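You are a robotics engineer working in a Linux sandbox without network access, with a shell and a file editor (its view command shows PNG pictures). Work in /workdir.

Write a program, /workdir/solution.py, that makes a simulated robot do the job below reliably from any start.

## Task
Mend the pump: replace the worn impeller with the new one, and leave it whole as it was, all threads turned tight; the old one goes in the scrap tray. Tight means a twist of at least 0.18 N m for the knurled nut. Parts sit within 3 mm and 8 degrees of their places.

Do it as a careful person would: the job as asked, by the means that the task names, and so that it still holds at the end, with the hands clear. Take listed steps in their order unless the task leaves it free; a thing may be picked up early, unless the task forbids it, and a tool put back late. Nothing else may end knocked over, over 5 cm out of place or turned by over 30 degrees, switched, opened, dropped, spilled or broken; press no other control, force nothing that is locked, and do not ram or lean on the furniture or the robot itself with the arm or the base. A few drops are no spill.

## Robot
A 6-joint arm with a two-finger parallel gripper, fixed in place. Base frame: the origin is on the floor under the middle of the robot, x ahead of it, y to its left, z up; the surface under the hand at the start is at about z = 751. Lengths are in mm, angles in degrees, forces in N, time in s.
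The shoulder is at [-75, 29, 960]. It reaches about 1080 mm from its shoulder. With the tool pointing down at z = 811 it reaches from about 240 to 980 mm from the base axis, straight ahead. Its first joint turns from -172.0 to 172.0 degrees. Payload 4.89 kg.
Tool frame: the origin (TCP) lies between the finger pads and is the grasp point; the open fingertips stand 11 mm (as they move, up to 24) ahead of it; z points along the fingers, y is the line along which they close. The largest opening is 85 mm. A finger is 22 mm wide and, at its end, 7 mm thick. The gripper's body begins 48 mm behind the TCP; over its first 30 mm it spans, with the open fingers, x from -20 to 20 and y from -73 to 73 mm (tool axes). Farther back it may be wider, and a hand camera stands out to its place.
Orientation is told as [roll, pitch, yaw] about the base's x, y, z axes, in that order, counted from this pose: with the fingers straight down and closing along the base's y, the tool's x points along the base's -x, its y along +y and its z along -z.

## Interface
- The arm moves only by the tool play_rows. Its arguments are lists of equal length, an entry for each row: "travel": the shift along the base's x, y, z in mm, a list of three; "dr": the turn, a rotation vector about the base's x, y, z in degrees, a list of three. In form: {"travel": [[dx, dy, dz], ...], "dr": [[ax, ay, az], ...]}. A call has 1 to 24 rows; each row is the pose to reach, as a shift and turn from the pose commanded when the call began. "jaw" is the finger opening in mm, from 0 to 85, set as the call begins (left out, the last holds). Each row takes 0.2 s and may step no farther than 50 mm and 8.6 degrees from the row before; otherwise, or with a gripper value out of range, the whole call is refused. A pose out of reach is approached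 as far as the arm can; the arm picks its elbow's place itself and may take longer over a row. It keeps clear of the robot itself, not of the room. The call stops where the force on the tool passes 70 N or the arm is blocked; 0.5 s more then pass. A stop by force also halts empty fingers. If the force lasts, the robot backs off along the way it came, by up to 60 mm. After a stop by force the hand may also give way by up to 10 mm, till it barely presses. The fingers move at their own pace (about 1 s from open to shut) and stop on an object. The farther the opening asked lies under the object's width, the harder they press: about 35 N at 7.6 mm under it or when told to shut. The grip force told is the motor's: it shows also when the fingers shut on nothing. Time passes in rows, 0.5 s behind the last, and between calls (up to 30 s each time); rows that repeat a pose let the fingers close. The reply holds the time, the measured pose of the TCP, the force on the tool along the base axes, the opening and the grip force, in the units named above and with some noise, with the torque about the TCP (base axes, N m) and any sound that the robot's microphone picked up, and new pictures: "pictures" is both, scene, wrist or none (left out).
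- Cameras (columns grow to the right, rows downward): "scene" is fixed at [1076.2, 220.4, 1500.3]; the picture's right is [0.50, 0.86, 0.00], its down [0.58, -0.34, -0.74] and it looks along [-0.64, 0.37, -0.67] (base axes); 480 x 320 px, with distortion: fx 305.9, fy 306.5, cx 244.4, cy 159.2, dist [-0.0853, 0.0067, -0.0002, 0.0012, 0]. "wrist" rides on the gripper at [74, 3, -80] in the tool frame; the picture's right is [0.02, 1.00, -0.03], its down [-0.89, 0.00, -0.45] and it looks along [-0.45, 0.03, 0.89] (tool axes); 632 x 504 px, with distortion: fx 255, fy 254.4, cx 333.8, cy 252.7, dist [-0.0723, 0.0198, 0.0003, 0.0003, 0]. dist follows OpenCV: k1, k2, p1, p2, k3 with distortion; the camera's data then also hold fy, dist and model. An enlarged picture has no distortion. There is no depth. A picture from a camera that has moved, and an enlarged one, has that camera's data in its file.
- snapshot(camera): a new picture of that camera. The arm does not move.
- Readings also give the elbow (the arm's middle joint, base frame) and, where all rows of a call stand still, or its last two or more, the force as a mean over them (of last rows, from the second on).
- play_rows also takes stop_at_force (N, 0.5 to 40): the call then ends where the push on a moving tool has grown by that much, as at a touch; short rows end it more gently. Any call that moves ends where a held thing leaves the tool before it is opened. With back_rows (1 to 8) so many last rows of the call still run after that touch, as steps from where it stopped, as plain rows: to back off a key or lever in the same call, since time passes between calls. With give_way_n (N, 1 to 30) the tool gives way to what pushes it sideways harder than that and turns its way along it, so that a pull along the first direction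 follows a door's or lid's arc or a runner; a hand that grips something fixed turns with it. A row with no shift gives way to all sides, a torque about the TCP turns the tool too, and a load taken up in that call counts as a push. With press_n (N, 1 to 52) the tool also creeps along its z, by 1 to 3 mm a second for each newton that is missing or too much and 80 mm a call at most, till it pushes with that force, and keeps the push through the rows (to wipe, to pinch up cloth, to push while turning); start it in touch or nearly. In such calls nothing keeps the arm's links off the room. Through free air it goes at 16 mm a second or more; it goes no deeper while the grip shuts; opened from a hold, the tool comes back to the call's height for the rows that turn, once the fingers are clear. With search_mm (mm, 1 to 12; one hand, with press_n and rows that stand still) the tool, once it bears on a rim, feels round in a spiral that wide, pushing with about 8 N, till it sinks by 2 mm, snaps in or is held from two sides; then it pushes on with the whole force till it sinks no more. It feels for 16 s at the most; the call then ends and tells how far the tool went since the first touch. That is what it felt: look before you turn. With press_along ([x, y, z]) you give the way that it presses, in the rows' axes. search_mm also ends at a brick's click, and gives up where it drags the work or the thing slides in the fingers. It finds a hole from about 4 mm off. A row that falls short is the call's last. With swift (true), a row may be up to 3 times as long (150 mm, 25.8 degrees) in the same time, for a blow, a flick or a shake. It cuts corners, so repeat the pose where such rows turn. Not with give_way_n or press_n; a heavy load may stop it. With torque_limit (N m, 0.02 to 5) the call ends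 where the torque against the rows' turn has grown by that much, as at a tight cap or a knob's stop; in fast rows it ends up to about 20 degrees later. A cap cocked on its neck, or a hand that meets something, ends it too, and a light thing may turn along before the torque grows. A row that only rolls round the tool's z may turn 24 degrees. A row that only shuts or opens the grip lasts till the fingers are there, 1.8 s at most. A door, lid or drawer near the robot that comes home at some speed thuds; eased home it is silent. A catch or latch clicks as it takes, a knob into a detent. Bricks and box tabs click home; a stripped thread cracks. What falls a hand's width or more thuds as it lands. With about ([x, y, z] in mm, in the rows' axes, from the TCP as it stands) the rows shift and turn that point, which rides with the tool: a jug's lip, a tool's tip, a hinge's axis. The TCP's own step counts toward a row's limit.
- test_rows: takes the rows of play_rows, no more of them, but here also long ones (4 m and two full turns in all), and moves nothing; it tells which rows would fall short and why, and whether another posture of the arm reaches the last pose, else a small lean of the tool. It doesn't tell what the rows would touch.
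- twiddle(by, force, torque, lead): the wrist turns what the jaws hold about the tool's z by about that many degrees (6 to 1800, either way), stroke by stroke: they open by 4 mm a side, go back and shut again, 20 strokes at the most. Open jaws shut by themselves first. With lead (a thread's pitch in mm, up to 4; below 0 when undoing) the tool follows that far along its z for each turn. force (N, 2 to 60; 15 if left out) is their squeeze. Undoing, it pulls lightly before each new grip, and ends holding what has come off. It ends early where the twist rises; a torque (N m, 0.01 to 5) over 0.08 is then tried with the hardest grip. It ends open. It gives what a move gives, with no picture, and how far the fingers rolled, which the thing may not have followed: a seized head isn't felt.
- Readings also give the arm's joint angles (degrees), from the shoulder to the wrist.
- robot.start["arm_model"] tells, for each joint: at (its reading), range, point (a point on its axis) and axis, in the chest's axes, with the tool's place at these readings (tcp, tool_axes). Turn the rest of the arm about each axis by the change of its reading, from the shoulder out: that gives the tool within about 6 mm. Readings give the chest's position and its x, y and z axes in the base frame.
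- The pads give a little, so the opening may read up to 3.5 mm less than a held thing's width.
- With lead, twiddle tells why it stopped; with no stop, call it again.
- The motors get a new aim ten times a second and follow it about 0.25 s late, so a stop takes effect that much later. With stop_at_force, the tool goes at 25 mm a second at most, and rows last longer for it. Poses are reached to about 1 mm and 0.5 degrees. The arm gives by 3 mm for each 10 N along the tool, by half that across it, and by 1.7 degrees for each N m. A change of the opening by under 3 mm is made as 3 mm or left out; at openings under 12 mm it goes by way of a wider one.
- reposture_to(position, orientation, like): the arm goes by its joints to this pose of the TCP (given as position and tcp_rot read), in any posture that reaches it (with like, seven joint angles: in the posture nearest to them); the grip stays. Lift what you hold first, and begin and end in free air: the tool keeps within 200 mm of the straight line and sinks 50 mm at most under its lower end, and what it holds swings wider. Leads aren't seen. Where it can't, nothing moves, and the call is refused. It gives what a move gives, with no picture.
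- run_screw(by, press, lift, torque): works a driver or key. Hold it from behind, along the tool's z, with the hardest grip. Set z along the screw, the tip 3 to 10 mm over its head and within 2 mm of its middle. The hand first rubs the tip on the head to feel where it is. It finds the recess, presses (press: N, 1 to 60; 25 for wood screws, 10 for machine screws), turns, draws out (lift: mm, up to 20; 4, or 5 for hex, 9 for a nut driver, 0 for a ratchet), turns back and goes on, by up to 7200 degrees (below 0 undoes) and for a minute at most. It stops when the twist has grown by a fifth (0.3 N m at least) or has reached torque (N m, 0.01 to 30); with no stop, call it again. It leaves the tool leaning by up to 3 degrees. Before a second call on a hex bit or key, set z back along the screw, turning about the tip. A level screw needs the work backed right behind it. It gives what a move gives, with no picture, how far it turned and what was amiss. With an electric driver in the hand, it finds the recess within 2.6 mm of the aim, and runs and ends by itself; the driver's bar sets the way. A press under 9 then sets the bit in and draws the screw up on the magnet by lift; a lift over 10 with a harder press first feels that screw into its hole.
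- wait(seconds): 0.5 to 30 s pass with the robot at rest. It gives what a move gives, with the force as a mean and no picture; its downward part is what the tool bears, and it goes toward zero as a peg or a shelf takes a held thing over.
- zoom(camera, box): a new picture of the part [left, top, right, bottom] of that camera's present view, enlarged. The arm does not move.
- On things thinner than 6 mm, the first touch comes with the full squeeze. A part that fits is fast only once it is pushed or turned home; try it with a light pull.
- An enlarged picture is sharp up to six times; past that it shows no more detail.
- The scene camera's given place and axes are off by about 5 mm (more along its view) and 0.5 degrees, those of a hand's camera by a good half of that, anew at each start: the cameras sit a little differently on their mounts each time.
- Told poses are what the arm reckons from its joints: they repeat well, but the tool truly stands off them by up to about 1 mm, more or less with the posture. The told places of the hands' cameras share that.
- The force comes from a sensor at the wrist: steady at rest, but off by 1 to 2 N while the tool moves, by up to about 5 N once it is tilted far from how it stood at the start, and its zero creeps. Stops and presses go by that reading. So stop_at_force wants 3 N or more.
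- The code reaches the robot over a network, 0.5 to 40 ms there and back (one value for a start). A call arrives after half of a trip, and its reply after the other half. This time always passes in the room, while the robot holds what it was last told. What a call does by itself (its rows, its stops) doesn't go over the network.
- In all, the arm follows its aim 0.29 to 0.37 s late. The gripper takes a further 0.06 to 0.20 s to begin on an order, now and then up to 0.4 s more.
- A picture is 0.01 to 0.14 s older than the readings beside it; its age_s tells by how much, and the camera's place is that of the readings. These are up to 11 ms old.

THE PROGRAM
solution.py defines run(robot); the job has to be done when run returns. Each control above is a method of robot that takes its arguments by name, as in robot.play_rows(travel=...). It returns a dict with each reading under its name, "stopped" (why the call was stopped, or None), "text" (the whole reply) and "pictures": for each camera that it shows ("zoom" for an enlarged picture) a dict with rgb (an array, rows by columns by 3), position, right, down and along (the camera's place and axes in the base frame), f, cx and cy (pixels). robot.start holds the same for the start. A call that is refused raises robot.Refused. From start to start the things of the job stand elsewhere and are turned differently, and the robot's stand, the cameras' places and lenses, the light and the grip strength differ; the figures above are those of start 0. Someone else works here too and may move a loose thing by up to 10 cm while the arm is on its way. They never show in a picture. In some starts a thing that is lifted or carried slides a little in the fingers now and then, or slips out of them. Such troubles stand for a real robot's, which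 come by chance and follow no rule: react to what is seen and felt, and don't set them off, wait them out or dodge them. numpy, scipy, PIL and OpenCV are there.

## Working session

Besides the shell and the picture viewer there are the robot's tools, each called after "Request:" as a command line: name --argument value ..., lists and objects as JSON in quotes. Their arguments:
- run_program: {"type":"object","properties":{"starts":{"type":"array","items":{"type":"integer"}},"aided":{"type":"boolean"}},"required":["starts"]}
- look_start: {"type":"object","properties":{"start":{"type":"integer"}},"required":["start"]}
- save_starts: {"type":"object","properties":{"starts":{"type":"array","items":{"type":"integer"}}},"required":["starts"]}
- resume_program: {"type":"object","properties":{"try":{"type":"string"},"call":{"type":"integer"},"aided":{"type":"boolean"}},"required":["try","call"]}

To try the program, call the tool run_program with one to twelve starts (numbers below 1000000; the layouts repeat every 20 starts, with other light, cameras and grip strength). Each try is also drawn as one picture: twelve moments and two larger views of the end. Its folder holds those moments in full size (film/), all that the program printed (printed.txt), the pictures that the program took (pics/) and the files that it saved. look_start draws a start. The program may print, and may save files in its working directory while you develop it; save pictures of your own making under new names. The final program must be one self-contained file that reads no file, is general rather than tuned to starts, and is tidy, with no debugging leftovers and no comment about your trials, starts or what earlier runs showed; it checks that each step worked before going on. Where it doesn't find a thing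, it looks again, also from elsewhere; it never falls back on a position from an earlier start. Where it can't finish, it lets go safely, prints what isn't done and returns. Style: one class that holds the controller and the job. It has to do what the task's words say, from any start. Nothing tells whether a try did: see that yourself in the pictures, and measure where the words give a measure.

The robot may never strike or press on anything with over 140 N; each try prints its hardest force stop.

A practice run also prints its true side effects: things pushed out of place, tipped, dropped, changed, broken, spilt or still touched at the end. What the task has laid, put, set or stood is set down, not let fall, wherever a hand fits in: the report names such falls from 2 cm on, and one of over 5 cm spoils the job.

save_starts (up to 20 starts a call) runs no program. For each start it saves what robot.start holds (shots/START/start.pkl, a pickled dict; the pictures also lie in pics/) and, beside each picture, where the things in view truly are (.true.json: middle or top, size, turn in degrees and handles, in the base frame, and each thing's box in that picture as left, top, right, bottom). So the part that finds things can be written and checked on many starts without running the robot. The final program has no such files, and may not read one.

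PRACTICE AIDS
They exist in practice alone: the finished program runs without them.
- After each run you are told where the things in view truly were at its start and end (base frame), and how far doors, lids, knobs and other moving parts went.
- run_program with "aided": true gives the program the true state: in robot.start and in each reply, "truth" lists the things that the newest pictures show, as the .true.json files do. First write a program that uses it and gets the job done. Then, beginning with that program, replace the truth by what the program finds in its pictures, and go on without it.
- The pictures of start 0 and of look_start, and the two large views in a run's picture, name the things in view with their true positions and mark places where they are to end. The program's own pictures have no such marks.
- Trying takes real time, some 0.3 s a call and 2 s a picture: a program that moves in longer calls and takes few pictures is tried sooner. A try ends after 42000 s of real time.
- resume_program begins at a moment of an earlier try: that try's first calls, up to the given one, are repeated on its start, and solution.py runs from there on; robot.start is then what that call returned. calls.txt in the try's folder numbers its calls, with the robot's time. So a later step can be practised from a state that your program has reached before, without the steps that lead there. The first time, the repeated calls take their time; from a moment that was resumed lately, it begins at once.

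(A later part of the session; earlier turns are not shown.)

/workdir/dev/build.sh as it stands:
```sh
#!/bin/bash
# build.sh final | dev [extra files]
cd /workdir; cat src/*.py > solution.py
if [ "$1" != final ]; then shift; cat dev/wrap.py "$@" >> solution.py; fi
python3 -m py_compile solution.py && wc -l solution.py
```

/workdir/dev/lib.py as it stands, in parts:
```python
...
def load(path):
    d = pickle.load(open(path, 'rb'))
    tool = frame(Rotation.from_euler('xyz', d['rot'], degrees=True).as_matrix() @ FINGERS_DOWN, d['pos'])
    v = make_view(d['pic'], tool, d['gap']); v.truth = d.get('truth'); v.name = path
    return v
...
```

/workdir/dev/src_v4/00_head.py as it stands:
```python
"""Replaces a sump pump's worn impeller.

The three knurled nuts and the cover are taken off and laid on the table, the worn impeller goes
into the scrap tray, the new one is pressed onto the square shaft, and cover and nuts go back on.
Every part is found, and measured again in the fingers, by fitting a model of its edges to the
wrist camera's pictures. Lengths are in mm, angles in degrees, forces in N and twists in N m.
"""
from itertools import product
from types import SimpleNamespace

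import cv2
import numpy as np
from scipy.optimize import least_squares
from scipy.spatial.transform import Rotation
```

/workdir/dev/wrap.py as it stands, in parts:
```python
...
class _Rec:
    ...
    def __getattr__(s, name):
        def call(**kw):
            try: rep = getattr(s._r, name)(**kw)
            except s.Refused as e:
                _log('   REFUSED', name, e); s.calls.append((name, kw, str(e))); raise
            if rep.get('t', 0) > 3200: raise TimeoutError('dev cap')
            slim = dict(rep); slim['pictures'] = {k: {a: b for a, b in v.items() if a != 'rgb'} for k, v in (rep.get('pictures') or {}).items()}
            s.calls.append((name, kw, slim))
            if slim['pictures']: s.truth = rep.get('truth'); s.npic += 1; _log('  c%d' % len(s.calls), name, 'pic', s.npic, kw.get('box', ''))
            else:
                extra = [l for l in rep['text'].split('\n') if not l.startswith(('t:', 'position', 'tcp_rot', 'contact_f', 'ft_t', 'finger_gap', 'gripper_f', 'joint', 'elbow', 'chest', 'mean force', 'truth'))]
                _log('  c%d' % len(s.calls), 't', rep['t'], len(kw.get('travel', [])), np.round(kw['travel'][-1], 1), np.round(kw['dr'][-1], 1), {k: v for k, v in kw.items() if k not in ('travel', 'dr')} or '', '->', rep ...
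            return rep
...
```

Request:
run_program --starts '[135,136,137,138,139,140,141,142,143,144,145,146]' --aided false

```text
start 135: the program ran to its end; ended at 1163 s after 738 calls; force stops 0; side effects: none; picture: runs/025_start135/film.png
truly, at the start (base frame, mm): new impeller middle [799.0, 457.0, 780.0], turned 82.0 degrees; intake cover middle [594.0, 505.0, 901.0], turned 6.0 degrees; knurled nut middle [588.0, 560.0, 901.0], turned -85.0 degrees; knurled nut middle [541.0, 456.0, 899.0], turned 6.0 degrees; knurled nut middle [655.0, 467.0, 899.0], turned 6.0 degrees; scrap top [441.0, 529.0, 769.0], turned -113.0 degrees
truly, at the end (base frame, mm): intake cover middle [594.0, 507.0, 901.0], turned 4.0 degrees; knurled nut middle [590.0, 562.0, 899.0], turned 14.0 degrees; knurled nut middle [540.0, 458.0, 899.0], turned 11.0 degrees; knurled nut middle [655.0, 467.0, 899.0], turned 35.0 degrees; worn impeller middle [442.0, 530.0, 784.0], turned -15.0 degrees; scrap top [441.0, 530.0, 769.0], turned -113.0 degrees; spare sump pump middle [616.0, 506.0, 836.0], turned 4.0 degrees; scrap tray middle [441.0, 530.0, 776.0], turned -113.0 degrees; pump work board middle [607.0, 520.0, 760.0], turned -6.0 degrees; sump pump leaflet middle [712.0, 741.0, 888.0], turned -14.0 degrees
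put the cover back: the cover is no longer where it was seen
screw on nut 3: the third nut slipped out of the fingers
The pump is mended.

start 136: the program ran to its end; ended at 970 s after 606 calls; force stops 0; side effects: none; picture: runs/025_start136/film.png
truly, at the start (base frame, mm): new impeller middle [596.0, -397.0, 768.0], turned -92.0 degrees; intake cover middle [614.0, -160.0, 884.0], turned -77.0 degrees; knurled nut middle [666.0, -148.0, 883.0], turned -77.0 degrees; knurled nut middle [561.0, -115.0, 884.0], turned 30.0 degrees; knurled nut middle [586.0, -223.0, 883.0], turned 51.0 degrees; scrap top [604.0, -7.0, 757.0], turned -167.0 degrees; spare sump pump middle [617.0, -180.0, 822.0], turned -77.0 degrees; scrap tray middle [604.0, -7.0, 765.0], turned -167.0 degrees
truly, at the end (base frame, mm): intake cover middle [616.0, -161.0, 884.0], turned -78.0 degrees; knurled nut middle [667.0, -149.0, 883.0], turned -75.0 degrees; knurled nut middle [562.0, -115.0, 883.0], turned 61.0 degrees; knurled nut middle [586.0, -223.0, 883.0], turned 52.0 degrees; worn impeller middle [605.0, -8.0, 772.0], turned -60.0 degrees; scrap top [604.0, -7.0, 757.0], turned -167.0 degrees; spare sump pump middle [617.0, -181.0, 822.0], turned -78.0 degrees; scrap tray middle [604.0, -7.0, 765.0], turned -167.0 degrees; sump pump leaflet middle [866.0, -159.0, 876.0], turned -88.0 degrees; pump work board middle [632.0, -177.0, 748.0], turned -84.0 degrees
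The pump is mended.

start 137: the program ran to its end; ended at 1005 s after 627 calls; force stops 0; side effects: none; picture: runs/025_start137/film.png
truly, at the start (base frame, mm): new impeller middle [888.0, 500.0, 777.0], turned -21.0 degrees; intake cover middle [649.0, 545.0, 887.0], turned -18.0 degrees; knurled nut middle [665.0, 593.0, 886.0], turned 128.0 degrees; knurled nut middle [587.0, 523.0, 886.0], turned -18.0 degrees; knurled nut middle [686.0, 491.0, 887.0], turned 158.0 degrees; scrap top [476.0, 536.0, 767.0], turned 6.0 degrees
truly, at the end (base frame, mm): intake cover middle [650.0, 547.0, 887.0], turned -20.0 degrees; knurled nut middle [667.0, 595.0, 886.0], turned 5.0 degrees; knurled nut middle [587.0, 527.0, 886.0], turned -172.0 degrees; knurled nut middle [686.0, 492.0, 886.0], turned 104.0 degrees; worn impeller middle [477.0, 536.0, 781.0], turned 0.0 degrees; scrap top [476.0, 537.0, 767.0], turned 6.0 degrees; spare sump pump middle [668.0, 538.0, 828.0], turned -20.0 degrees; sump pump leaflet middle [582.0, 759.0, 887.0], turned -1.0 degrees; scrap tray middle [476.0, 537.0, 773.0], turned 6.0 degrees; pump work board middle [636.0, 525.0, 758.0], turned -6.0 degrees
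The pump is mended.

start 138: the program ran to its end; ended at 967 s after 624 calls; force stops 0; side effects: none; picture: runs/025_start138/film.png
truly, at the start (base frame, mm): new impeller middle [651.0, 634.0, 776.0], turned 33.0 degrees; intake cover middle [408.0, 648.0, 885.0], turned -8.0 degrees; knurled nut middle [415.0, 697.0, 883.0], turned -8.0 degrees; knurled nut middle [352.0, 616.0, 883.0], turned -8.0 degrees; knurled nut middle [454.0, 601.0, 884.0], turned -38.0 degrees; scrap top [260.0, 631.0, 766.0], turned -86.0 degrees; spare sump pump middle [427.0, 643.0, 826.0], turned -8.0 degrees; scrap tray middle [260.0, 631.0, 773.0], turned -86.0 degrees; pump work board middle [417.0, 651.0, 758.0], turned 6.0 degrees
truly, at the end (base frame, mm): intake cover middle [409.0, 647.0, 885.0], turned -9.0 degrees; knurled nut middle [417.0, 696.0, 883.0], turned 2.0 degrees; knurled nut middle [352.0, 616.0, 883.0], turned 81.0 degrees; knurled nut middle [454.0, 600.0, 883.0], turned 117.0 degrees; worn impeller middle [260.0, 633.0, 780.0], turned 0.0 degrees; scrap top [260.0, 631.0, 766.0], turned -86.0 degrees; spare sump pump middle [428.0, 642.0, 826.0], turned -9.0 degrees; scrap tray middle [260.0, 631.0, 773.0], turned -86.0 degrees; sump pump leaflet middle [389.0, 889.0, 886.0], turned 11.0 degrees; pump work board middle [417.0, 651.0, 758.0], turned 6.0 degrees
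screw on nut 1: the first nut is no longer where it was seen
The pump is mended.

start 139: the program ran to its end; ended at 1004 s after 625 calls; force stops 0; side effects: none; picture: runs/025_start139/film.png
truly, at the start (base frame, mm): new impeller middle [836.0, 215.0, 773.0], turned -123.0 degrees; intake cover middle [722.0, 354.0, 891.0], turned -32.0 degrees; knurled nut middle [751.0, 400.0, 890.0], turned 137.0 degrees; knurled nut middle [652.0, 348.0, 891.0], turned 59.0 degrees; knurled nut middle [746.0, 288.0, 889.0], turned -32.0 degrees; scrap top [599.0, 474.0, 761.0], turned 44.0 degrees
truly, at the end (base frame, mm): intake cover middle [722.0, 352.0, 891.0], turned -33.0 degrees; knurled nut middle [752.0, 398.0, 889.0], turned 110.0 degrees; knurled nut middle [652.0, 347.0, 889.0], turned 109.0 degrees; knurled nut middle [746.0, 286.0, 889.0], turned -36.0 degrees; worn impeller middle [600.0, 475.0, 777.0], turned -15.0 degrees; scrap top [600.0, 473.0, 761.0], turned 44.0 degrees; spare sump pump middle [739.0, 339.0, 827.0], turned -33.0 degrees; scrap tray middle [600.0, 473.0, 768.0], turned 44.0 degrees; pump work board middle [745.0, 350.0, 753.0], turned -44.0 degrees; sump pump leaflet middle [932.0, 505.0, 881.0], turned -44.0 degrees
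The pump is mended.

start 140: the program ran to its end; ended at 993 s after 624 calls; force stops 0; side effects: none; picture: runs/025_start140/film.png
truly, at the start (base frame, mm): new impeller middle [770.0, 536.0, 774.0], turned 128.0 degrees; intake cover middle [581.0, 623.0, 884.0], turned -13.0 degrees; knurled nut middle [592.0, 673.0, 883.0], turned 173.0 degrees; knurled nut middle [521.0, 596.0, 883.0], turned 60.0 degrees; knurled nut middle [623.0, 573.0, 883.0], turned -31.0 degrees; scrap top [392.0, 569.0, 763.0], turned 46.0 degrees
truly, at the end (base frame, mm): intake cover middle [581.0, 625.0, 884.0], turned -13.0 degrees; knurled nut middle [593.0, 674.0, 882.0], turned 158.0 degrees; knurled nut middle [521.0, 598.0, 882.0], turned 63.0 degrees; knurled nut middle [623.0, 574.0, 882.0], turned -12.0 degrees; worn impeller middle [392.0, 570.0, 778.0], turned 0.0 degrees; scrap top [393.0, 569.0, 763.0], turned 46.0 degrees; spare sump pump middle [600.0, 618.0, 825.0], turned -14.0 degrees; scrap tray middle [393.0, 569.0, 770.0], turned 46.0 degrees; pump work board middle [568.0, 623.0, 755.0], turned -2.0 degrees; sump pump leaflet middle [546.0, 846.0, 884.0], turned 2.0 degrees
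The pump is mended.

start 141: the program ran to its end; ended at 990 s after 621 calls; force stops 0; side effects: none; picture: runs/025_start141/film.png
truly, at the start (base frame, mm): new impeller middle [744.0, 427.0, 777.0], turned -81.0 degrees; intake cover middle [532.0, 511.0, 893.0], turned -14.0 degrees; knurled nut middle [545.0, 563.0, 893.0], turned 119.0 degrees; knurled nut middle [469.0, 484.0, 893.0], turned -166.0 degrees; knurled nut middle [576.0, 457.0, 891.0], turned -14.0 degrees; scrap top [365.0, 520.0, 765.0], turned -27.0 degrees
truly, at the end (base frame, mm): intake cover middle [532.0, 515.0, 893.0], turned -14.0 degrees; knurled nut middle [546.0, 566.0, 891.0], turned -167.0 degrees; knurled nut middle [468.0, 487.0, 891.0], turned -136.0 degrees; knurled nut middle [575.0, 460.0, 891.0], turned -83.0 degrees; worn impeller middle [366.0, 522.0, 781.0], turned -15.0 degrees; scrap top [365.0, 521.0, 765.0], turned -27.0 degrees; spare sump pump middle [552.0, 507.0, 830.0], turned -14.0 degrees; sump pump leaflet middle [442.0, 746.0, 885.0], turned -4.0 degrees; scrap tray middle [365.0, 521.0, 772.0], turned -27.0 degrees; pump work board middle [530.0, 520.0, 757.0], turned -4.0 degrees
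take off nut 2: the second nut slipped out of the fingers
put the cover back: the cover is no longer where it was seen
The pump is mended.

start 142: the program ran to its end; ended at 986 s after 617 calls; force stops 0; side effects: none; picture: runs/025_start142/film.png
truly, at the start (base frame, mm): new impeller middle [679.0, 607.0, 777.0], turned 13.0 degrees; intake cover middle [452.0, 597.0, 889.0], turned 18.0 degrees; knurled nut middle [436.0, 646.0, 888.0], turned 18.0 degrees; knurled nut middle [414.0, 542.0, 889.0], turned -69.0 degrees; knurled nut middle [515.0, 575.0, 888.0], turned 18.0 degrees; scrap top [291.0, 572.0, 767.0], turned 162.0 degrees; spare sump pump middle [471.0, 601.0, 829.0], turned 18.0 degrees; pump work board middle [474.0, 584.0, 758.0], turned 4.0 degrees; scrap tray middle [291.0, 572.0, 773.0], turned 162.0 degrees
truly, at the end (base frame, mm): intake cover middle [452.0, 598.0, 889.0], turned 18.0 degrees; knurled nut middle [437.0, 647.0, 888.0], turned 70.0 degrees; knurled nut middle [414.0, 544.0, 888.0], turned 17.0 degrees; knurled nut middle [515.0, 576.0, 888.0], turned 59.0 degrees; worn impeller middle [291.0, 574.0, 781.0], turned 15.0 degrees; scrap top [291.0, 573.0, 767.0], turned 162.0 degrees; spare sump pump middle [472.0, 603.0, 829.0], turned 18.0 degrees; scrap tray middle [291.0, 573.0, 773.0], turned 162.0 degrees; sump pump leaflet middle [440.0, 803.0, 887.0], turned 4.0 degrees; pump work board middle [474.0, 584.0, 758.0], turned 4.0 degrees
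The pump is mended.

start 143: the program ran to its end; ended at 999 s after 669 calls; force stops 0; side effects: none; picture: runs/025_start143/film.png
truly, at the start (base frame, mm): new impeller middle [688.0, 646.0, 781.0], turned 90.0 degrees; intake cover middle [501.0, 636.0, 905.0], turned 16.0 degrees; knurled nut middle [485.0, 691.0, 905.0], turned 119.0 degrees; knurled nut middle [457.0, 576.0, 905.0], turned 127.0 degrees; knurled nut middle [570.0, 610.0, 905.0], turned 151.0 degrees; scrap top [346.0, 625.0, 769.0], turned 3.0 degrees; scrap tray middle [346.0, 625.0, 776.0], turned 3.0 degrees; spare sump pump middle [523.0, 640.0, 838.0], turned 16.0 degrees
truly, at the end (base frame, mm): intake cover middle [497.0, 638.0, 905.0], turned 13.0 degrees; knurled nut middle [483.0, 693.0, 904.0], turned 37.0 degrees; knurled nut middle [450.0, 580.0, 904.0], turned 79.0 degrees; knurled nut middle [564.0, 607.0, 904.0], turned 74.0 degrees; worn impeller middle [349.0, 626.0, 785.0], turned 15.0 degrees; scrap top [347.0, 625.0, 769.0], turned 3.0 degrees; spare sump pump middle [519.0, 640.0, 838.0], turned 13.0 degrees; scrap tray middle [347.0, 625.0, 776.0], turned 3.0 degrees; sump pump leaflet middle [487.0, 856.0, 889.0], turned 3.0 degrees; pump work board middle [522.0, 635.0, 761.0], turned 6.0 degrees
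put the cover back: the cover is not home
The pump is mended.

start 144: the program ran to its end; ended at 980 s after 602 calls; force stops 0; side effects: none; picture: runs/025_start144/film.png
truly, at the start (base frame, mm): new impeller middle [612.0, -611.0, 781.0], turned 178.0 degrees; intake cover middle [643.0, -367.0, 897.0], turned -84.0 degrees; knurled nut middle [696.0, -361.0, 896.0], turned -84.0 degrees; knurled nut middle [595.0, -317.0, 897.0], turned -129.0 degrees; knurled nut middle [607.0, -427.0, 896.0], turned -84.0 degrees
truly, at the end (base frame, mm): intake cover middle [645.0, -370.0, 897.0], turned -85.0 degrees; knurled nut middle [698.0, -364.0, 896.0], turned 77.0 degrees; knurled nut middle [597.0, -318.0, 896.0], turned 104.0 degrees; knurled nut middle [608.0, -428.0, 896.0], turned 95.0 degrees; worn impeller middle [635.0, -204.0, 785.0], turned -120.0 degrees; scrap top [635.0, -204.0, 770.0], turned -123.0 degrees; spare sump pump middle [644.0, -390.0, 835.0], turned -84.0 degrees; scrap tray middle [635.0, -204.0, 777.0], turned -123.0 degrees; pump work board middle [651.0, -361.0, 761.0], turned -84.0 degrees; sump pump leaflet middle [904.0, -372.0, 889.0], turned -72.0 degrees
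The pump is mended.

start 145: the program ran to its end; ended at 951 s after 608 calls; force stops 0; side effects: none; picture: runs/025_start145/film.png
truly, at the start (base frame, mm): new impeller middle [703.0, 520.0, 769.0], turned -146.0 degrees; intake cover middle [456.0, 602.0, 885.0], turned -5.0 degrees; knurled nut middle [461.0, 655.0, 883.0], turned -5.0 degrees; knurled nut middle [398.0, 565.0, 884.0], turned -163.0 degrees; knurled nut middle [507.0, 555.0, 884.0], turned -50.0 degrees; scrap top [292.0, 586.0, 758.0], turned 171.0 degrees; spare sump pump middle [477.0, 598.0, 823.0], turned -5.0 degrees; pump work board middle [476.0, 586.0, 750.0], turned -3.0 degrees; scrap tray middle [292.0, 586.0, 765.0], turned 171.0 degrees
truly, at the end (base frame, mm): intake cover middle [456.0, 601.0, 885.0], turned -5.0 degrees; knurled nut middle [462.0, 654.0, 883.0], turned -143.0 degrees; knurled nut middle [398.0, 565.0, 883.0], turned 66.0 degrees; knurled nut middle [507.0, 554.0, 883.0], turned -162.0 degrees; worn impeller middle [293.0, 586.0, 773.0], turned 0.0 degrees; scrap top [292.0, 586.0, 758.0], turned 171.0 degrees; spare sump pump middle [477.0, 597.0, 823.0], turned -5.0 degrees; scrap tray middle [292.0, 586.0, 765.0], turned 171.0 degrees; pump work board middle [476.0, 586.0, 750.0], turned -3.0 degrees; sump pump leaflet middle [538.0, 834.0, 878.0], turned -7.0 degrees
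The pump is mended.

start 146: the program ran to its end; ended at 3069 s after 1695 calls; force stops 0; side effects: none; picture: runs/025_start146/film.png
truly, at the start (base frame, mm): new impeller middle [656.0, -292.0, 777.0], turned -40.0 degrees; intake cover middle [620.0, -60.0, 897.0], turned -94.0 degrees; knurled nut middle [676.0, -64.0, 896.0], turned -94.0 degrees; knurled nut middle [581.0, 0.0, 897.0], turned -97.0 degrees; knurled nut middle [572.0, -114.0, 896.0], turned -94.0 degrees; scrap top [588.0, 94.0, 765.0], turned -161.0 degrees; scrap tray middle [588.0, 94.0, 771.0], turned -161.0 degrees
truly, at the end (base frame, mm): new impeller middle [656.0, -292.0, 777.0], turned -40.0 degrees; intake cover middle [621.0, -60.0, 897.0], turned -94.0 degrees; knurled nut middle [447.0, 148.0, 761.0], turned -68.0 degrees; knurled nut middle [470.0, 209.0, 761.0], turned 97.0 degrees; knurled nut middle [306.0, -77.0, 765.0], turned -60.0 degrees; scrap top [588.0, 94.0, 765.0], turned -161.0 degrees
take off nut 2: the second nut slipped out of the fingers
take off nut 3: the arm does not get there
take off nut 3: the arm does not get there
take off nut 3: the arm does not get there
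take off nut 3: the arm does not get there
take off nut 3: the arm does not get there
take off nut 3: the arm does not get there
take off nut 3: the arm does not get there
take off nut 3: the third nut slipped out of the fingers
take off nut 3: the arm does not get there
take off nut 3: the arm does not get there
take off nut 3: the third nut is nowhere to be seen
Not done: take off nut 3; take off the cover; put the worn impeller in the tray; fit the new impeller; put the cover back; screw on nut 1; screw on nut 2; screw on nut 3; tighten nut 1; tighten nut 2; tighten nut 3; see that the worn impeller is still in the tray
```

```bash
cd /workdir && ls runs/025_start146 | head; wc -l runs/025_start146/calls.txt; sed -n 1,4p runs/025_start146/calls.txt | cut -c1-250; grep -n -i "reach" runs/025_start146/calls.txt | head -5 | cut -c1-400; grep -E "^< free_spot" runs/023_start126/log.txt runs/019_start106/log.txt runs/021_start66/log.txt
```

```text
calls.txt
film
film.png
pics
printed.txt
solution.py
1695 runs/025_start146/calls.txt
1 0.0 s snapshot
2 3.8 s play_rows
3 4.7 s play_rows
4 4.7 s snapshot
runs/023_start126/log.txt:< free_spot [437.83  32.65 752.69]
runs/023_start126/log.txt:< free_spot [ 465.93 -239.18  752.69]
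runs/023_start126/log.txt:< free_spot [429.92 112.9  752.69]
runs/023_start126/log.txt:< free_spot [ 413.92 -107.2   752.69]
runs/019_start106/log.txt:< free_spot [ 401.76 -271.24  751.85]
runs/019_start106/log.txt:< free_spot [ 489.71 -355.47  751.85]
runs/019_start106/log.txt:< free_spot [561.83 240.33 751.85]
runs/019_start106/log.txt:< free_spot [ 425.79 -107.37  751.85]
runs/021_start66/log.txt:< free_spot [ 457.87 -242.73  752.29]
runs/021_start66/log.txt:< free_spot [ 461.87 -234.73  752.29]
runs/021_start66/log.txt:< free_spot [437.87 113.27 752.29]
runs/021_start66/log.txt:< free_spot [ 482.01 -338.95  752.29]
runs/021_start66/log.txt:< free_spot [561.7  252.97 752.29]
runs/021_start66/log.txt:< free_spot [417.46 -27.12 752.29]
runs/021_start66/log.txt:< free_spot [ 357.51 -142.98  752.29]
runs/021_start66/log.txt:< free_spot [421.51 -10.98 752.29]
```

View /workdir/runs/025_start146/film.png

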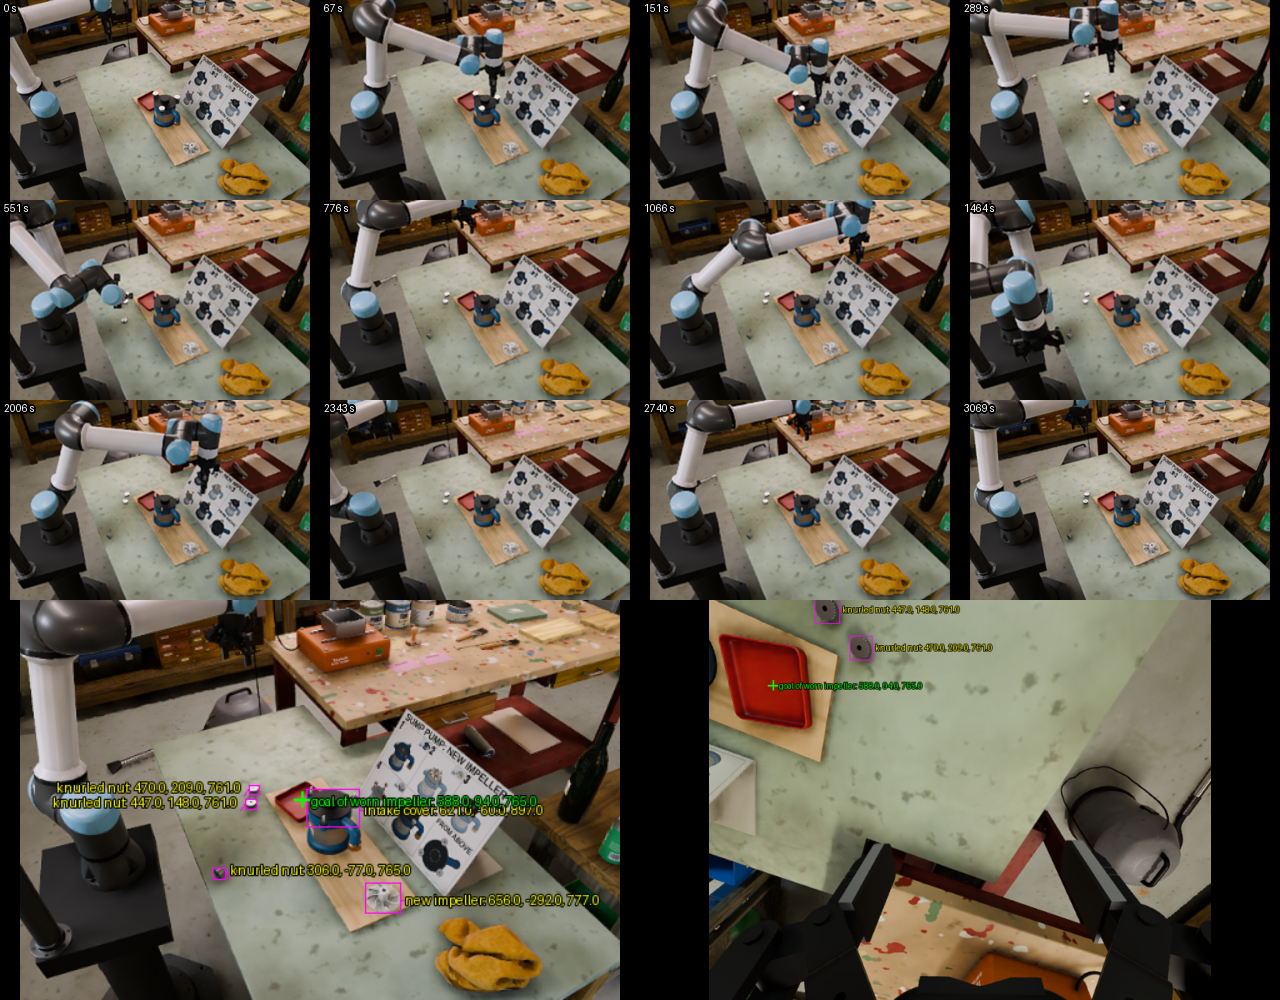

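```bash
cd /workdir && dev/build.sh dev && sed -i 's/> 3200: raise/> 1500: raise/' solution.py; python3 - <<'EOF'
import glob,json,os
import numpy as np
np.set_printoptions(precision=2,suppress=True)
calls={int(l.split()[0]):l.split()[1] for l in open('/workdir/runs/025_start146/calls.txt')}
for f in sorted(glob.glob('/workdir/runs/025_start146/pics/*.json'),key=lambda f:int(os.path.basename(f).split('_')[0]))[44:75]:
    j=json.load(open(f)); print(os.path.basename(f),np.round(j['position']),np.array(j['along']))
EOF
```

```text
1796 solution.py
353_zoom.json [ 302. -191. 1165.] [ 0.13 -0.4  -0.91]
357_zoom.json [ 428.  -62. 1164.] [ 0.33 -0.26 -0.91]
360_zoom.json [ 456.  182. 1164.] [ 0.42 -0.01 -0.91]
363_zoom.json [ 316.  114. 1164.] [ 0.36 -0.21 -0.91]
366_zoom.json [ 322. -156. 1164.] [ 0.18 -0.38 -0.91]
369_zoom.json [ 386.   13. 1164.] [ 0.36 -0.21 -0.91]
376_zoom.json [393. -36. 914.] [ 0.04  0.4  -0.92]
383_wrist.json [ 425.  -15. 1149.] [ 0.35 -0.22 -0.91]
396_zoom.json [ 292. -181. 1164.] [ 0.13 -0.4  -0.91]
399_zoom.json [ 417.  -50. 1164.] [ 0.33 -0.26 -0.91]
402_zoom.json [ 428. -190. 1165.] [ 0.24 -0.34 -0.91]
406_zoom.json [ 411.   80. 1164.] [ 0.41 -0.12 -0.9 ]
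409_zoom.json [ 574.  224. 1164.] [ 0.42  0.01 -0.91]
412_zoom.json [ 344.   81. 1164.] [ 0.4  -0.14 -0.91]
415_zoom.json [ 500. -143. 1165.] [ 0.31 -0.28 -0.91]
418_zoom.json [ 535.   41. 1164.] [ 0.4  -0.14 -0.91]
421_zoom.json [ 564.  -59. 1165.] [ 0.37 -0.21 -0.91]
425_zoom.json [ 763.   95. 1164.] [ 0.41 -0.08 -0.91]
428_zoom.json [ 516.  -19. 1164.] [ 0.38 -0.19 -0.91]
431_zoom.json [ 638. -261. 1165.] [ 0.3  -0.3  -0.91]
434_zoom.json [ 700.  -82. 1164.] [ 0.37 -0.2  -0.91]
437_zoom.json [ 757.  117. 1164.] [ 0.41 -0.07 -0.91]
440_zoom.json [ 514.   -3. 1164.] [ 0.38 -0.18 -0.91]
443_zoom.json [ 644. -244. 1165.] [ 0.31 -0.28 -0.91]
446_zoom.json [ 700.  -62. 1164.] [ 0.38 -0.18 -0.91]
449_zoom.json [ 300. -328. 1164.] [ 0.07 -0.41 -0.91]
454_zoom.json [ 294.  232. 1165.] [ 0.42  0.08 -0.91]
457_zoom.json [ 570. -197. 1164.] [ 0.31 -0.29 -0.91]
460_zoom.json [ 758. -134. 1164.] [ 0.36 -0.21 -0.91]
463_zoom.json [ 484. -162. 1165.] [ 0.29 -0.3  -0.91]
466_zoom.json [ 522. -435. 1164.] [ 0.19 -0.37 -0.91]
```

Request:
run_program --starts '[143,146]' --aided true

```text
start 143: the program ran to its end; ended at 899 s after 601 calls; force stops 0; side effects: none; picture: runs/026_start143/film.png
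truly, at the start (base frame, mm): new impeller middle [688.0, 646.0, 781.0], turned 90.0 degrees; intake cover middle [501.0, 636.0, 905.0], turned 16.0 degrees; knurled nut middle [485.0, 691.0, 905.0], turned 119.0 degrees; knurled nut middle [457.0, 576.0, 905.0], turned 127.0 degrees; knurled nut middle [570.0, 610.0, 905.0], turned 151.0 degrees; scrap top [346.0, 625.0, 769.0], turned 3.0 degrees; scrap tray middle [346.0, 625.0, 776.0], turned 3.0 degrees; spare sump pump middle [523.0, 640.0, 838.0], turned 16.0 degrees
truly, at the end (base frame, mm): intake cover middle [500.0, 634.0, 905.0], turned 16.0 degrees; knurled nut middle [485.0, 689.0, 904.0], turned 37.0 degrees; knurled nut middle [456.0, 575.0, 904.0], turned 86.0 degrees; knurled nut middle [569.0, 607.0, 904.0], turned 73.0 degrees; worn impeller middle [346.0, 623.0, 785.0], turned 15.0 degrees; scrap top [346.0, 624.0, 769.0], turned 3.0 degrees; spare sump pump middle [522.0, 638.0, 838.0], turned 16.0 degrees; scrap tray middle [346.0, 624.0, 776.0], turned 3.0 degrees; sump pump leaflet middle [487.0, 856.0, 889.0], turned 3.0 degrees; pump work board middle [521.0, 635.0, 761.0], turned 6.0 degrees
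The pump is mended.

start 146: the program ran to its end; ended at 1088 s after 697 calls; force stops 0; side effects: none; picture: runs/026_start146/film.png
truly, at the start (base frame, mm): new impeller middle [656.0, -292.0, 777.0], turned -40.0 degrees; intake cover middle [620.0, -60.0, 897.0], turned -94.0 degrees; knurled nut middle [676.0, -64.0, 896.0], turned -94.0 degrees; knurled nut middle [581.0, 0.0, 897.0], turned -97.0 degrees; knurled nut middle [572.0, -114.0, 896.0], turned -94.0 degrees; scrap top [588.0, 94.0, 765.0], turned -161.0 degrees; scrap tray middle [588.0, 94.0, 771.0], turned -161.0 degrees
truly, at the end (base frame, mm): intake cover middle [620.0, -60.0, 897.0], turned -95.0 degrees; knurled nut middle [675.0, -65.0, 896.0], turned 148.0 degrees; knurled nut middle [582.0, 1.0, 896.0], turned 137.0 degrees; knurled nut middle [572.0, -113.0, 896.0], turned 142.0 degrees; worn impeller middle [590.0, 94.0, 780.0], turned -60.0 degrees; scrap top [588.0, 94.0, 765.0], turned -161.0 degrees; spare sump pump middle [616.0, -81.0, 832.0], turned -95.0 degrees; scrap tray middle [588.0, 94.0, 771.0], turned -161.0 degrees; pump work board middle [616.0, -78.0, 756.0], turned -85.0 degrees; sump pump leaflet middle [869.0, -122.0, 884.0], turned -83.0 degrees
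take off nut 2: the arm does not get there
take off nut 3: the third nut slipped out of the fingers
fit the new impeller: the new impeller is no longer where it was seen
The pump is mended.
```

```bash
cd /workdir && n=$(grep -n "does not get there" runs/026_start146/log.txt | head -1 | cut -d: -f1); grep "^< free_spot" runs/026_start146/log.txt; sed -n "$((n-5)),$((n+14))p" runs/026_start146/log.txt | sed -E 's/ +/ /g' | cut -c1-300; python3 - <<'EOF'
import pickle,glob,re,collections
import numpy as np
r=pickle.load(open('/workdir/runs/026_start146/rec.pkl','rb'))
for i,c in enumerate(r['calls']):
    if isinstance(c[2],dict) and 'out of reach' in c[2]['text']:
        print(i+1,[l for l in c[2]['text'].split('\n') if 'reach' in l][0][:500]); print(r['calls'][i-1][2]['joint angles'],c[2]['joint angles'],c[2]['position'],c[2]['elbow'])
        print(np.round(np.hstack([np.array(c[1]['travel'])+r['calls'][i-1][2]['position'],c[1]['dr']])).astype(int).tolist())
EOF
python3 - <<'EOF'
import glob,json,os
import numpy as np
np.set_printoptions(precision=2,suppress=True)
for f in sorted(glob.glob('/workdir/runs/025_start146/pics/*.json'),key=lambda f:int(os.path.basename(f).split('_')[0]))[26:45]:
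    j=json.load(open(f)); print(os.path.basename(f),np.round(j['position']),np.array(j['along']))
EOF
```

```text
< free_spot [450.08 180.57 753.13]
< free_spot [310.07 -79.38 753.13]
< free_spot [314.03 -83.33 753.13]
< free_spot [414.03 112.67 753.13]
< free_spot [417.95 -31.49 753.13]
< free_spot [522.28 244.55 753.13]
< free_spot [438.15 -47.49 753.13]
< sight second nut [309.37 -79.43 801.94] yaw -29.7 tilt 0.8 ERR [ 0.31 -0.32 0.79] yaw 0.0 tilt 1
< check_hold in_hand [-0.83 -0.29 25.46] yaw 165.0 tilt 179.0
 c165 t 273.6 1 [ 0.9 -0.3 -0.8] [ 0.7 0.3 -0.3] -> [310.5, -79.2, 826.2] [-0.1, 1.1, -45.2] j -2.9 F [0.4, 0.3, -0.3] Tz 0.02 gap 26.1 31.8 
 c166 t 275.9 8 [ -0.4 0.3 -39.6] [-0.1 -0. 0.2] {'stop_at_force': 5} -> [310.3, -79.3, 794.6] [-0.1, 1.1, -44.7] j -3.4 F [0.2, 0.1, -0.3] Tz -0.01 gap 26.1 31.9 out of reach, approached as far as the arm can: row 8 (row 8: the arm would meet the robot's body; short by 7.0 mm and 0.0 degrees)
 c167 t 276.9 15 [ -0.2 0.4 -28. ] [-0.1 -0. -0.3] {'stop_at_force': 5} -> [310.3, -79.3, 794.7] [-0.1, 1.1, -44.7] j -3.4 F [0.5, 0.0, -0.1] Tz 0.0 gap 26.1 31.8 out of reach, approached as far as the arm can: row 2 (row 2: the arm would meet the robot's body; short by 4.0 mm and 0.0 degrees)
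! set_down the arm does not get there
> back_off
 c168 t 281.0 17 [ 0. 0. 168.5] [0. 0. 0.] -> [310.0, -78.6, 963.1] [-0.1, 1.1, -44.7] j -3.3 F [0.5, 0.3, -0.4] Tz 0.0 gap 26.1 31.7 
> free_spot second nut
 c169 t 283.2 7 [185.7 31.6 90.1] [-0.5 -1. 20.8] -> [495.9, -46.8, 1052.9] [0.2, 0.0, -24.1] j 0.1 F [0.4, -0.1, -1.0] Tz 0.01 gap 26.1 32.2 
 c170 t 284.0 1 [0. 0. 0.] [0. 0. 0.] -> [495.6, -47.1, 1053.2] [0.1, -0.2, -24.2] j 0.2 F [0.0, -0.3, -0.6] Tz 0.02 gap 26.1 32.0 
 c171 snapshot pic 23 
< free_spot [314.03 -83.33 753.13]
> set_down 753.1285197740425
 c172 t 287.1 11 [-181.6 -35.7 -224.6] [ 0.5 1.2 -20.8] -> [314.0, -82.6, 828.7] [-0.1, 0.9, -44.9] j -3.1 F [0.1, -0.3, -0.5] Tz 0.01 gap 26.1 32.0 
> check_hold
> sight second nut 
 c173 t 287.9 1 [0. 0. 0.] [0. 0. 0.] -> [314.0, -82.6, 828.5] [-0.1, 1.0, -44.9] j -3.1 F [0.3, -0.1, -0.8] Tz 0.0 gap 26.1 31.8 
 c174 zoom pic 24 [264, 259, 407, 373]
 fit pic 24 n 100 [313.93 -82.84 803.56] yaw -29.9 tilt 0.1 share 0.86 0.0s
166 out of reach, approached as far as the arm can: row 8 (row 8: the arm would meet the robot's body; short by 7.0 mm and 0.0 degrees)
[-48.1, -17.3, 0.0, 156.3, 137.9, 90.1, -2.9] [-48.1, -8.2, 0.0, 159.0, 149.7, 90.1, -3.4] [310.3, -79.3, 794.6] [24.8, 50.0, 1381.0]
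[[310, -79, 821, 0, 0, 0], [310, -79, 816, 0, 0, 0], [310, -79, 811, 0, 0, 0], [310, -79, 806, 0, 0, 0], [310, -79, 801, 0, 0, 0], [310, -79, 796, 0, 0, 0], [310, -79, 792, 0, 0, 0], [310, -79, 787, 0, 0, 0]]
167 out of reach, approached as far as the arm can: row 2 (row 2: the arm would meet the robot's body; short by 4.0 mm and 0.0 degrees)
[-48.1, -8.2, 0.0, 159.0, 149.7, 90.1, -3.4] [-48.1, -8.2, 0.0, 159.0, 149.7, 90.1, -3.4] [310.3, -79.3, 794.7] [24.8, 50.0, 1381.0]
[[310, -79, 793, 0, 0, 0], [310, -79, 791, 0, 0, 0], [310, -79, 789, 0, 0, 0], [310, -79, 787, 0, 0, 0], [310, -79, 785, 0, 0, 0], [310, -79, 783, 0, 0, 0], [310, -79, 782, 0, 0, 0], [310, -79, 780, 0, 0, 0], [310, -79, 778, 0, 0, 0], [310, -79, 776, 0, 0, 0], [310, -79, 774, 0, 0, 0], [310, -79, 772, 0, 0, 0], [310, -79, 770, 0, 0, 0], [310, -79, 768, 0, 0, 0], [310, -79, 767, 0, 0, 0]]
177 out of reach, approached as far as the arm can: row 7 (row 7: the arm would meet the robot's body; short by 4.0 mm and 0.0 degrees)
[-48.1, -4.3, 0.0, 158.9, 153.6, 90.2, -3.2] [-48.1, -1.6, 0.0, 159.5, 157.0, 90.2, -3.2] [314.3, -83.4, 778.1] [57.1, 12.9, 1385.1]
[[314, -84, 784, 0, 0, 0], [314, -84, 782, 0, 0, 0], [314, -84, 781, 0, 0, 0], [314, -84, 779, 0, 0, 0], [314, -83, 777, 0, 0, 0], [314, -83, 775, 0, 0, 0], [314, -83, 773, 0, 0, 0], [314, -83, 772, 0, 0, 0], [314, -83, 770, 0, 0, 0], [314, -83, 768, 0, 0, 0], [314, -83, 766, 0, 0, 0]]
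207_zoom.json [ 485.   22. 1164.] [ 0.39 -0.16 -0.91]
210_zoom.json [ 451.  208. 1165.] [ 0.42  0.02 -0.91]
213_wrist.json [ 424.  -14. 1134.] [ 0.36 -0.22 -0.91]
216_zoom.json [ 570.  -43. 1054.] [ 0.37 -0.2  -0.91]
275_zoom.json [386. -80. 910.] [-0.43  0.06 -0.9 ]
281_wrist.json [ 424.  -15. 1134.] [ 0.36 -0.22 -0.91]
284_zoom.json [239. -40. 915.] [ 0.33 -0.25 -0.91]
291_wrist.json [ 425.  -15. 1134.] [ 0.36 -0.22 -0.91]
294_zoom.json [251. -24. 915.] [ 0.26 -0.33 -0.91]
303_wrist.json [ 425.  -14. 1134.] [ 0.35 -0.23 -0.91]
306_zoom.json [252. -23. 916.] [ 0.25 -0.33 -0.91]
315_wrist.json [ 425.  -15. 1134.] [ 0.35 -0.22 -0.91]
318_zoom.json [251. -24. 915.] [ 0.25 -0.33 -0.91]
326_wrist.json [ 425.  -15. 1134.] [ 0.36 -0.22 -0.91]
329_zoom.json [250. -27. 914.] [ 0.26 -0.33 -0.91]
335_wrist.json [ 425.  -15. 1134.] [ 0.35 -0.22 -0.91]
339_zoom.json [251. -23. 918.] [ 0.25 -0.33 -0.91]
346_wrist.json [ 425.  -16. 1134.] [ 0.36 -0.22 -0.91]
353_zoom.json [ 302. -191. 1165.] [ 0.13 -0.4  -0.91]
```

```bash
cd /workdir && wc -l src/*.py && cat src/00_head.py src/10_geometry.py
```

```text
   15 src/00_head.py
   96 src/10_geometry.py
  226 src/20_models.py
  347 src/30_vision.py
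 1046 src/40_job.py
 1730 total
"""Replaces a pump's worn impeller.

The three knurled nuts and the cover are taken off and laid on the table, the worn impeller goes
into the scrap tray, the new one is pressed onto the square shaft, and cover and nuts go back on.
Every part is found, and measured again in the fingers, by fitting a model of its edges to the
wrist camera's pictures. Lengths are in mm, angles in degrees, forces in N and twists in N m.
"""
from itertools import product
from types import SimpleNamespace

import cv2
import numpy as np
from scipy.optimize import least_squares
from scipy.spatial.transform import Rotation

# ---------------------------------------------------------------- poses (4 x 4, mm and degrees)

UP = np.array([0.0, 0.0, 1.0])
FINGERS_DOWN = np.diag([-1.0, 1.0, -1.0])


def frame(attitude=np.eye(3), position=(0, 0, 0)):
    pose = np.eye(4)
    pose[:3, :3], pose[:3, 3] = attitude, position
    return pose


def rotation(vector):
    return Rotation.from_rotvec(vector, degrees=True).as_matrix()


def rotation_vector(matrix):
    return Rotation.from_matrix(matrix).as_rotvec(degrees=True)


def upright(position, yaw=0.0):
    return frame(rotation(yaw * UP), position)


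def pointing_down(position, yaw, lean=0.0):
    """A pose of the tool; a positive lean, about the line along which it closes, raises the camera."""
    return frame(rotation(yaw * UP) @ FINGERS_DOWN @ rotation((0, lean, 0)), position)


def shifted(pose, shift):
    return frame(pose[:3, :3], pose[:3, 3] + shift)


def backed(tool, distance):
    return shifted(tool, -distance * tool[:3, 2])


def nudged(pose, step):
    """The pose shifted by step[:3] and turned about its own origin by step[3:6]."""
    return frame(rotation(step[3:6]) @ pose[:3, :3], pose[:3, 3] + step[:3])


def glide(start, goal, step):
    """Poses on the straight way to a goal, at most step mm and 8 degrees apart."""
    change = np.append(goal[:3, 3] - start[:3, 3], rotation_vector(goal[:3, :3] @ start[:3, :3].T))
    count = int(np.ceil(max(np.linalg.norm(change[:3]) / step, np.linalg.norm(change[3:]) / 8, 1)))
    return [nudged(start, change * (row + 1) / count) for row in range(count)]


def apply(pose, points):
    return np.asarray(points) @ pose[:3, :3].T + pose[:3, 3]


def unit(vectors):
    return vectors / np.maximum(np.linalg.norm(vectors, axis=-1, keepdims=True), 1e-9)


def heading(yaw):
    yaw = np.radians(yaw)
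    return np.stack([np.cos(yaw), np.sin(yaw), np.zeros_like(yaw)], -1)


def bearing(vector):
    return float(np.degrees(np.arctan2(vector[1], vector[0])))


def wrapped(angle, period=360.0):
    return (angle + period / 2) % period - period / 2


def tilt_of(pose):
    return float(np.degrees(np.arccos(np.clip(pose[2, 2], -1, 1))))


def levelled(pose, within):
    """The pose stood exactly upright, if it is nearly so."""
    return upright(pose[:3, 3], bearing(pose[:3, 0])) if tilt_of(pose) < within else pose


def level_distance(a, b):
    return np.linalg.norm(np.asarray(a)[..., :2] - np.asarray(b)[..., :2], axis=-1)


def all_attitudes(spacing):
    """Attitudes whose z axes point every way, about spacing degrees apart, with y level."""
    return [rotation(azimuth * UP) @ rotation((0, tilt, 0)) for tilt in range(0, 181, spacing)
            for azimuth in np.linspace(0, 360, int(360 / spacing * np.sin(np.radians(tilt))) + 1, endpoint=False)]


def disc_grid(centre, radius, step, rises=(0,)):
    """Points of level grids, at some heights over the centre, that lie within the radius of it."""
    ticks = np.arange(-(radius // step), radius // step + 1) * step
    points = np.stack(np.meshgrid(ticks, ticks, rises), -1).reshape(-1, 3)
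    return centre + points[np.hypot(points[:, 0], points[:, 1]) <= radius]
```

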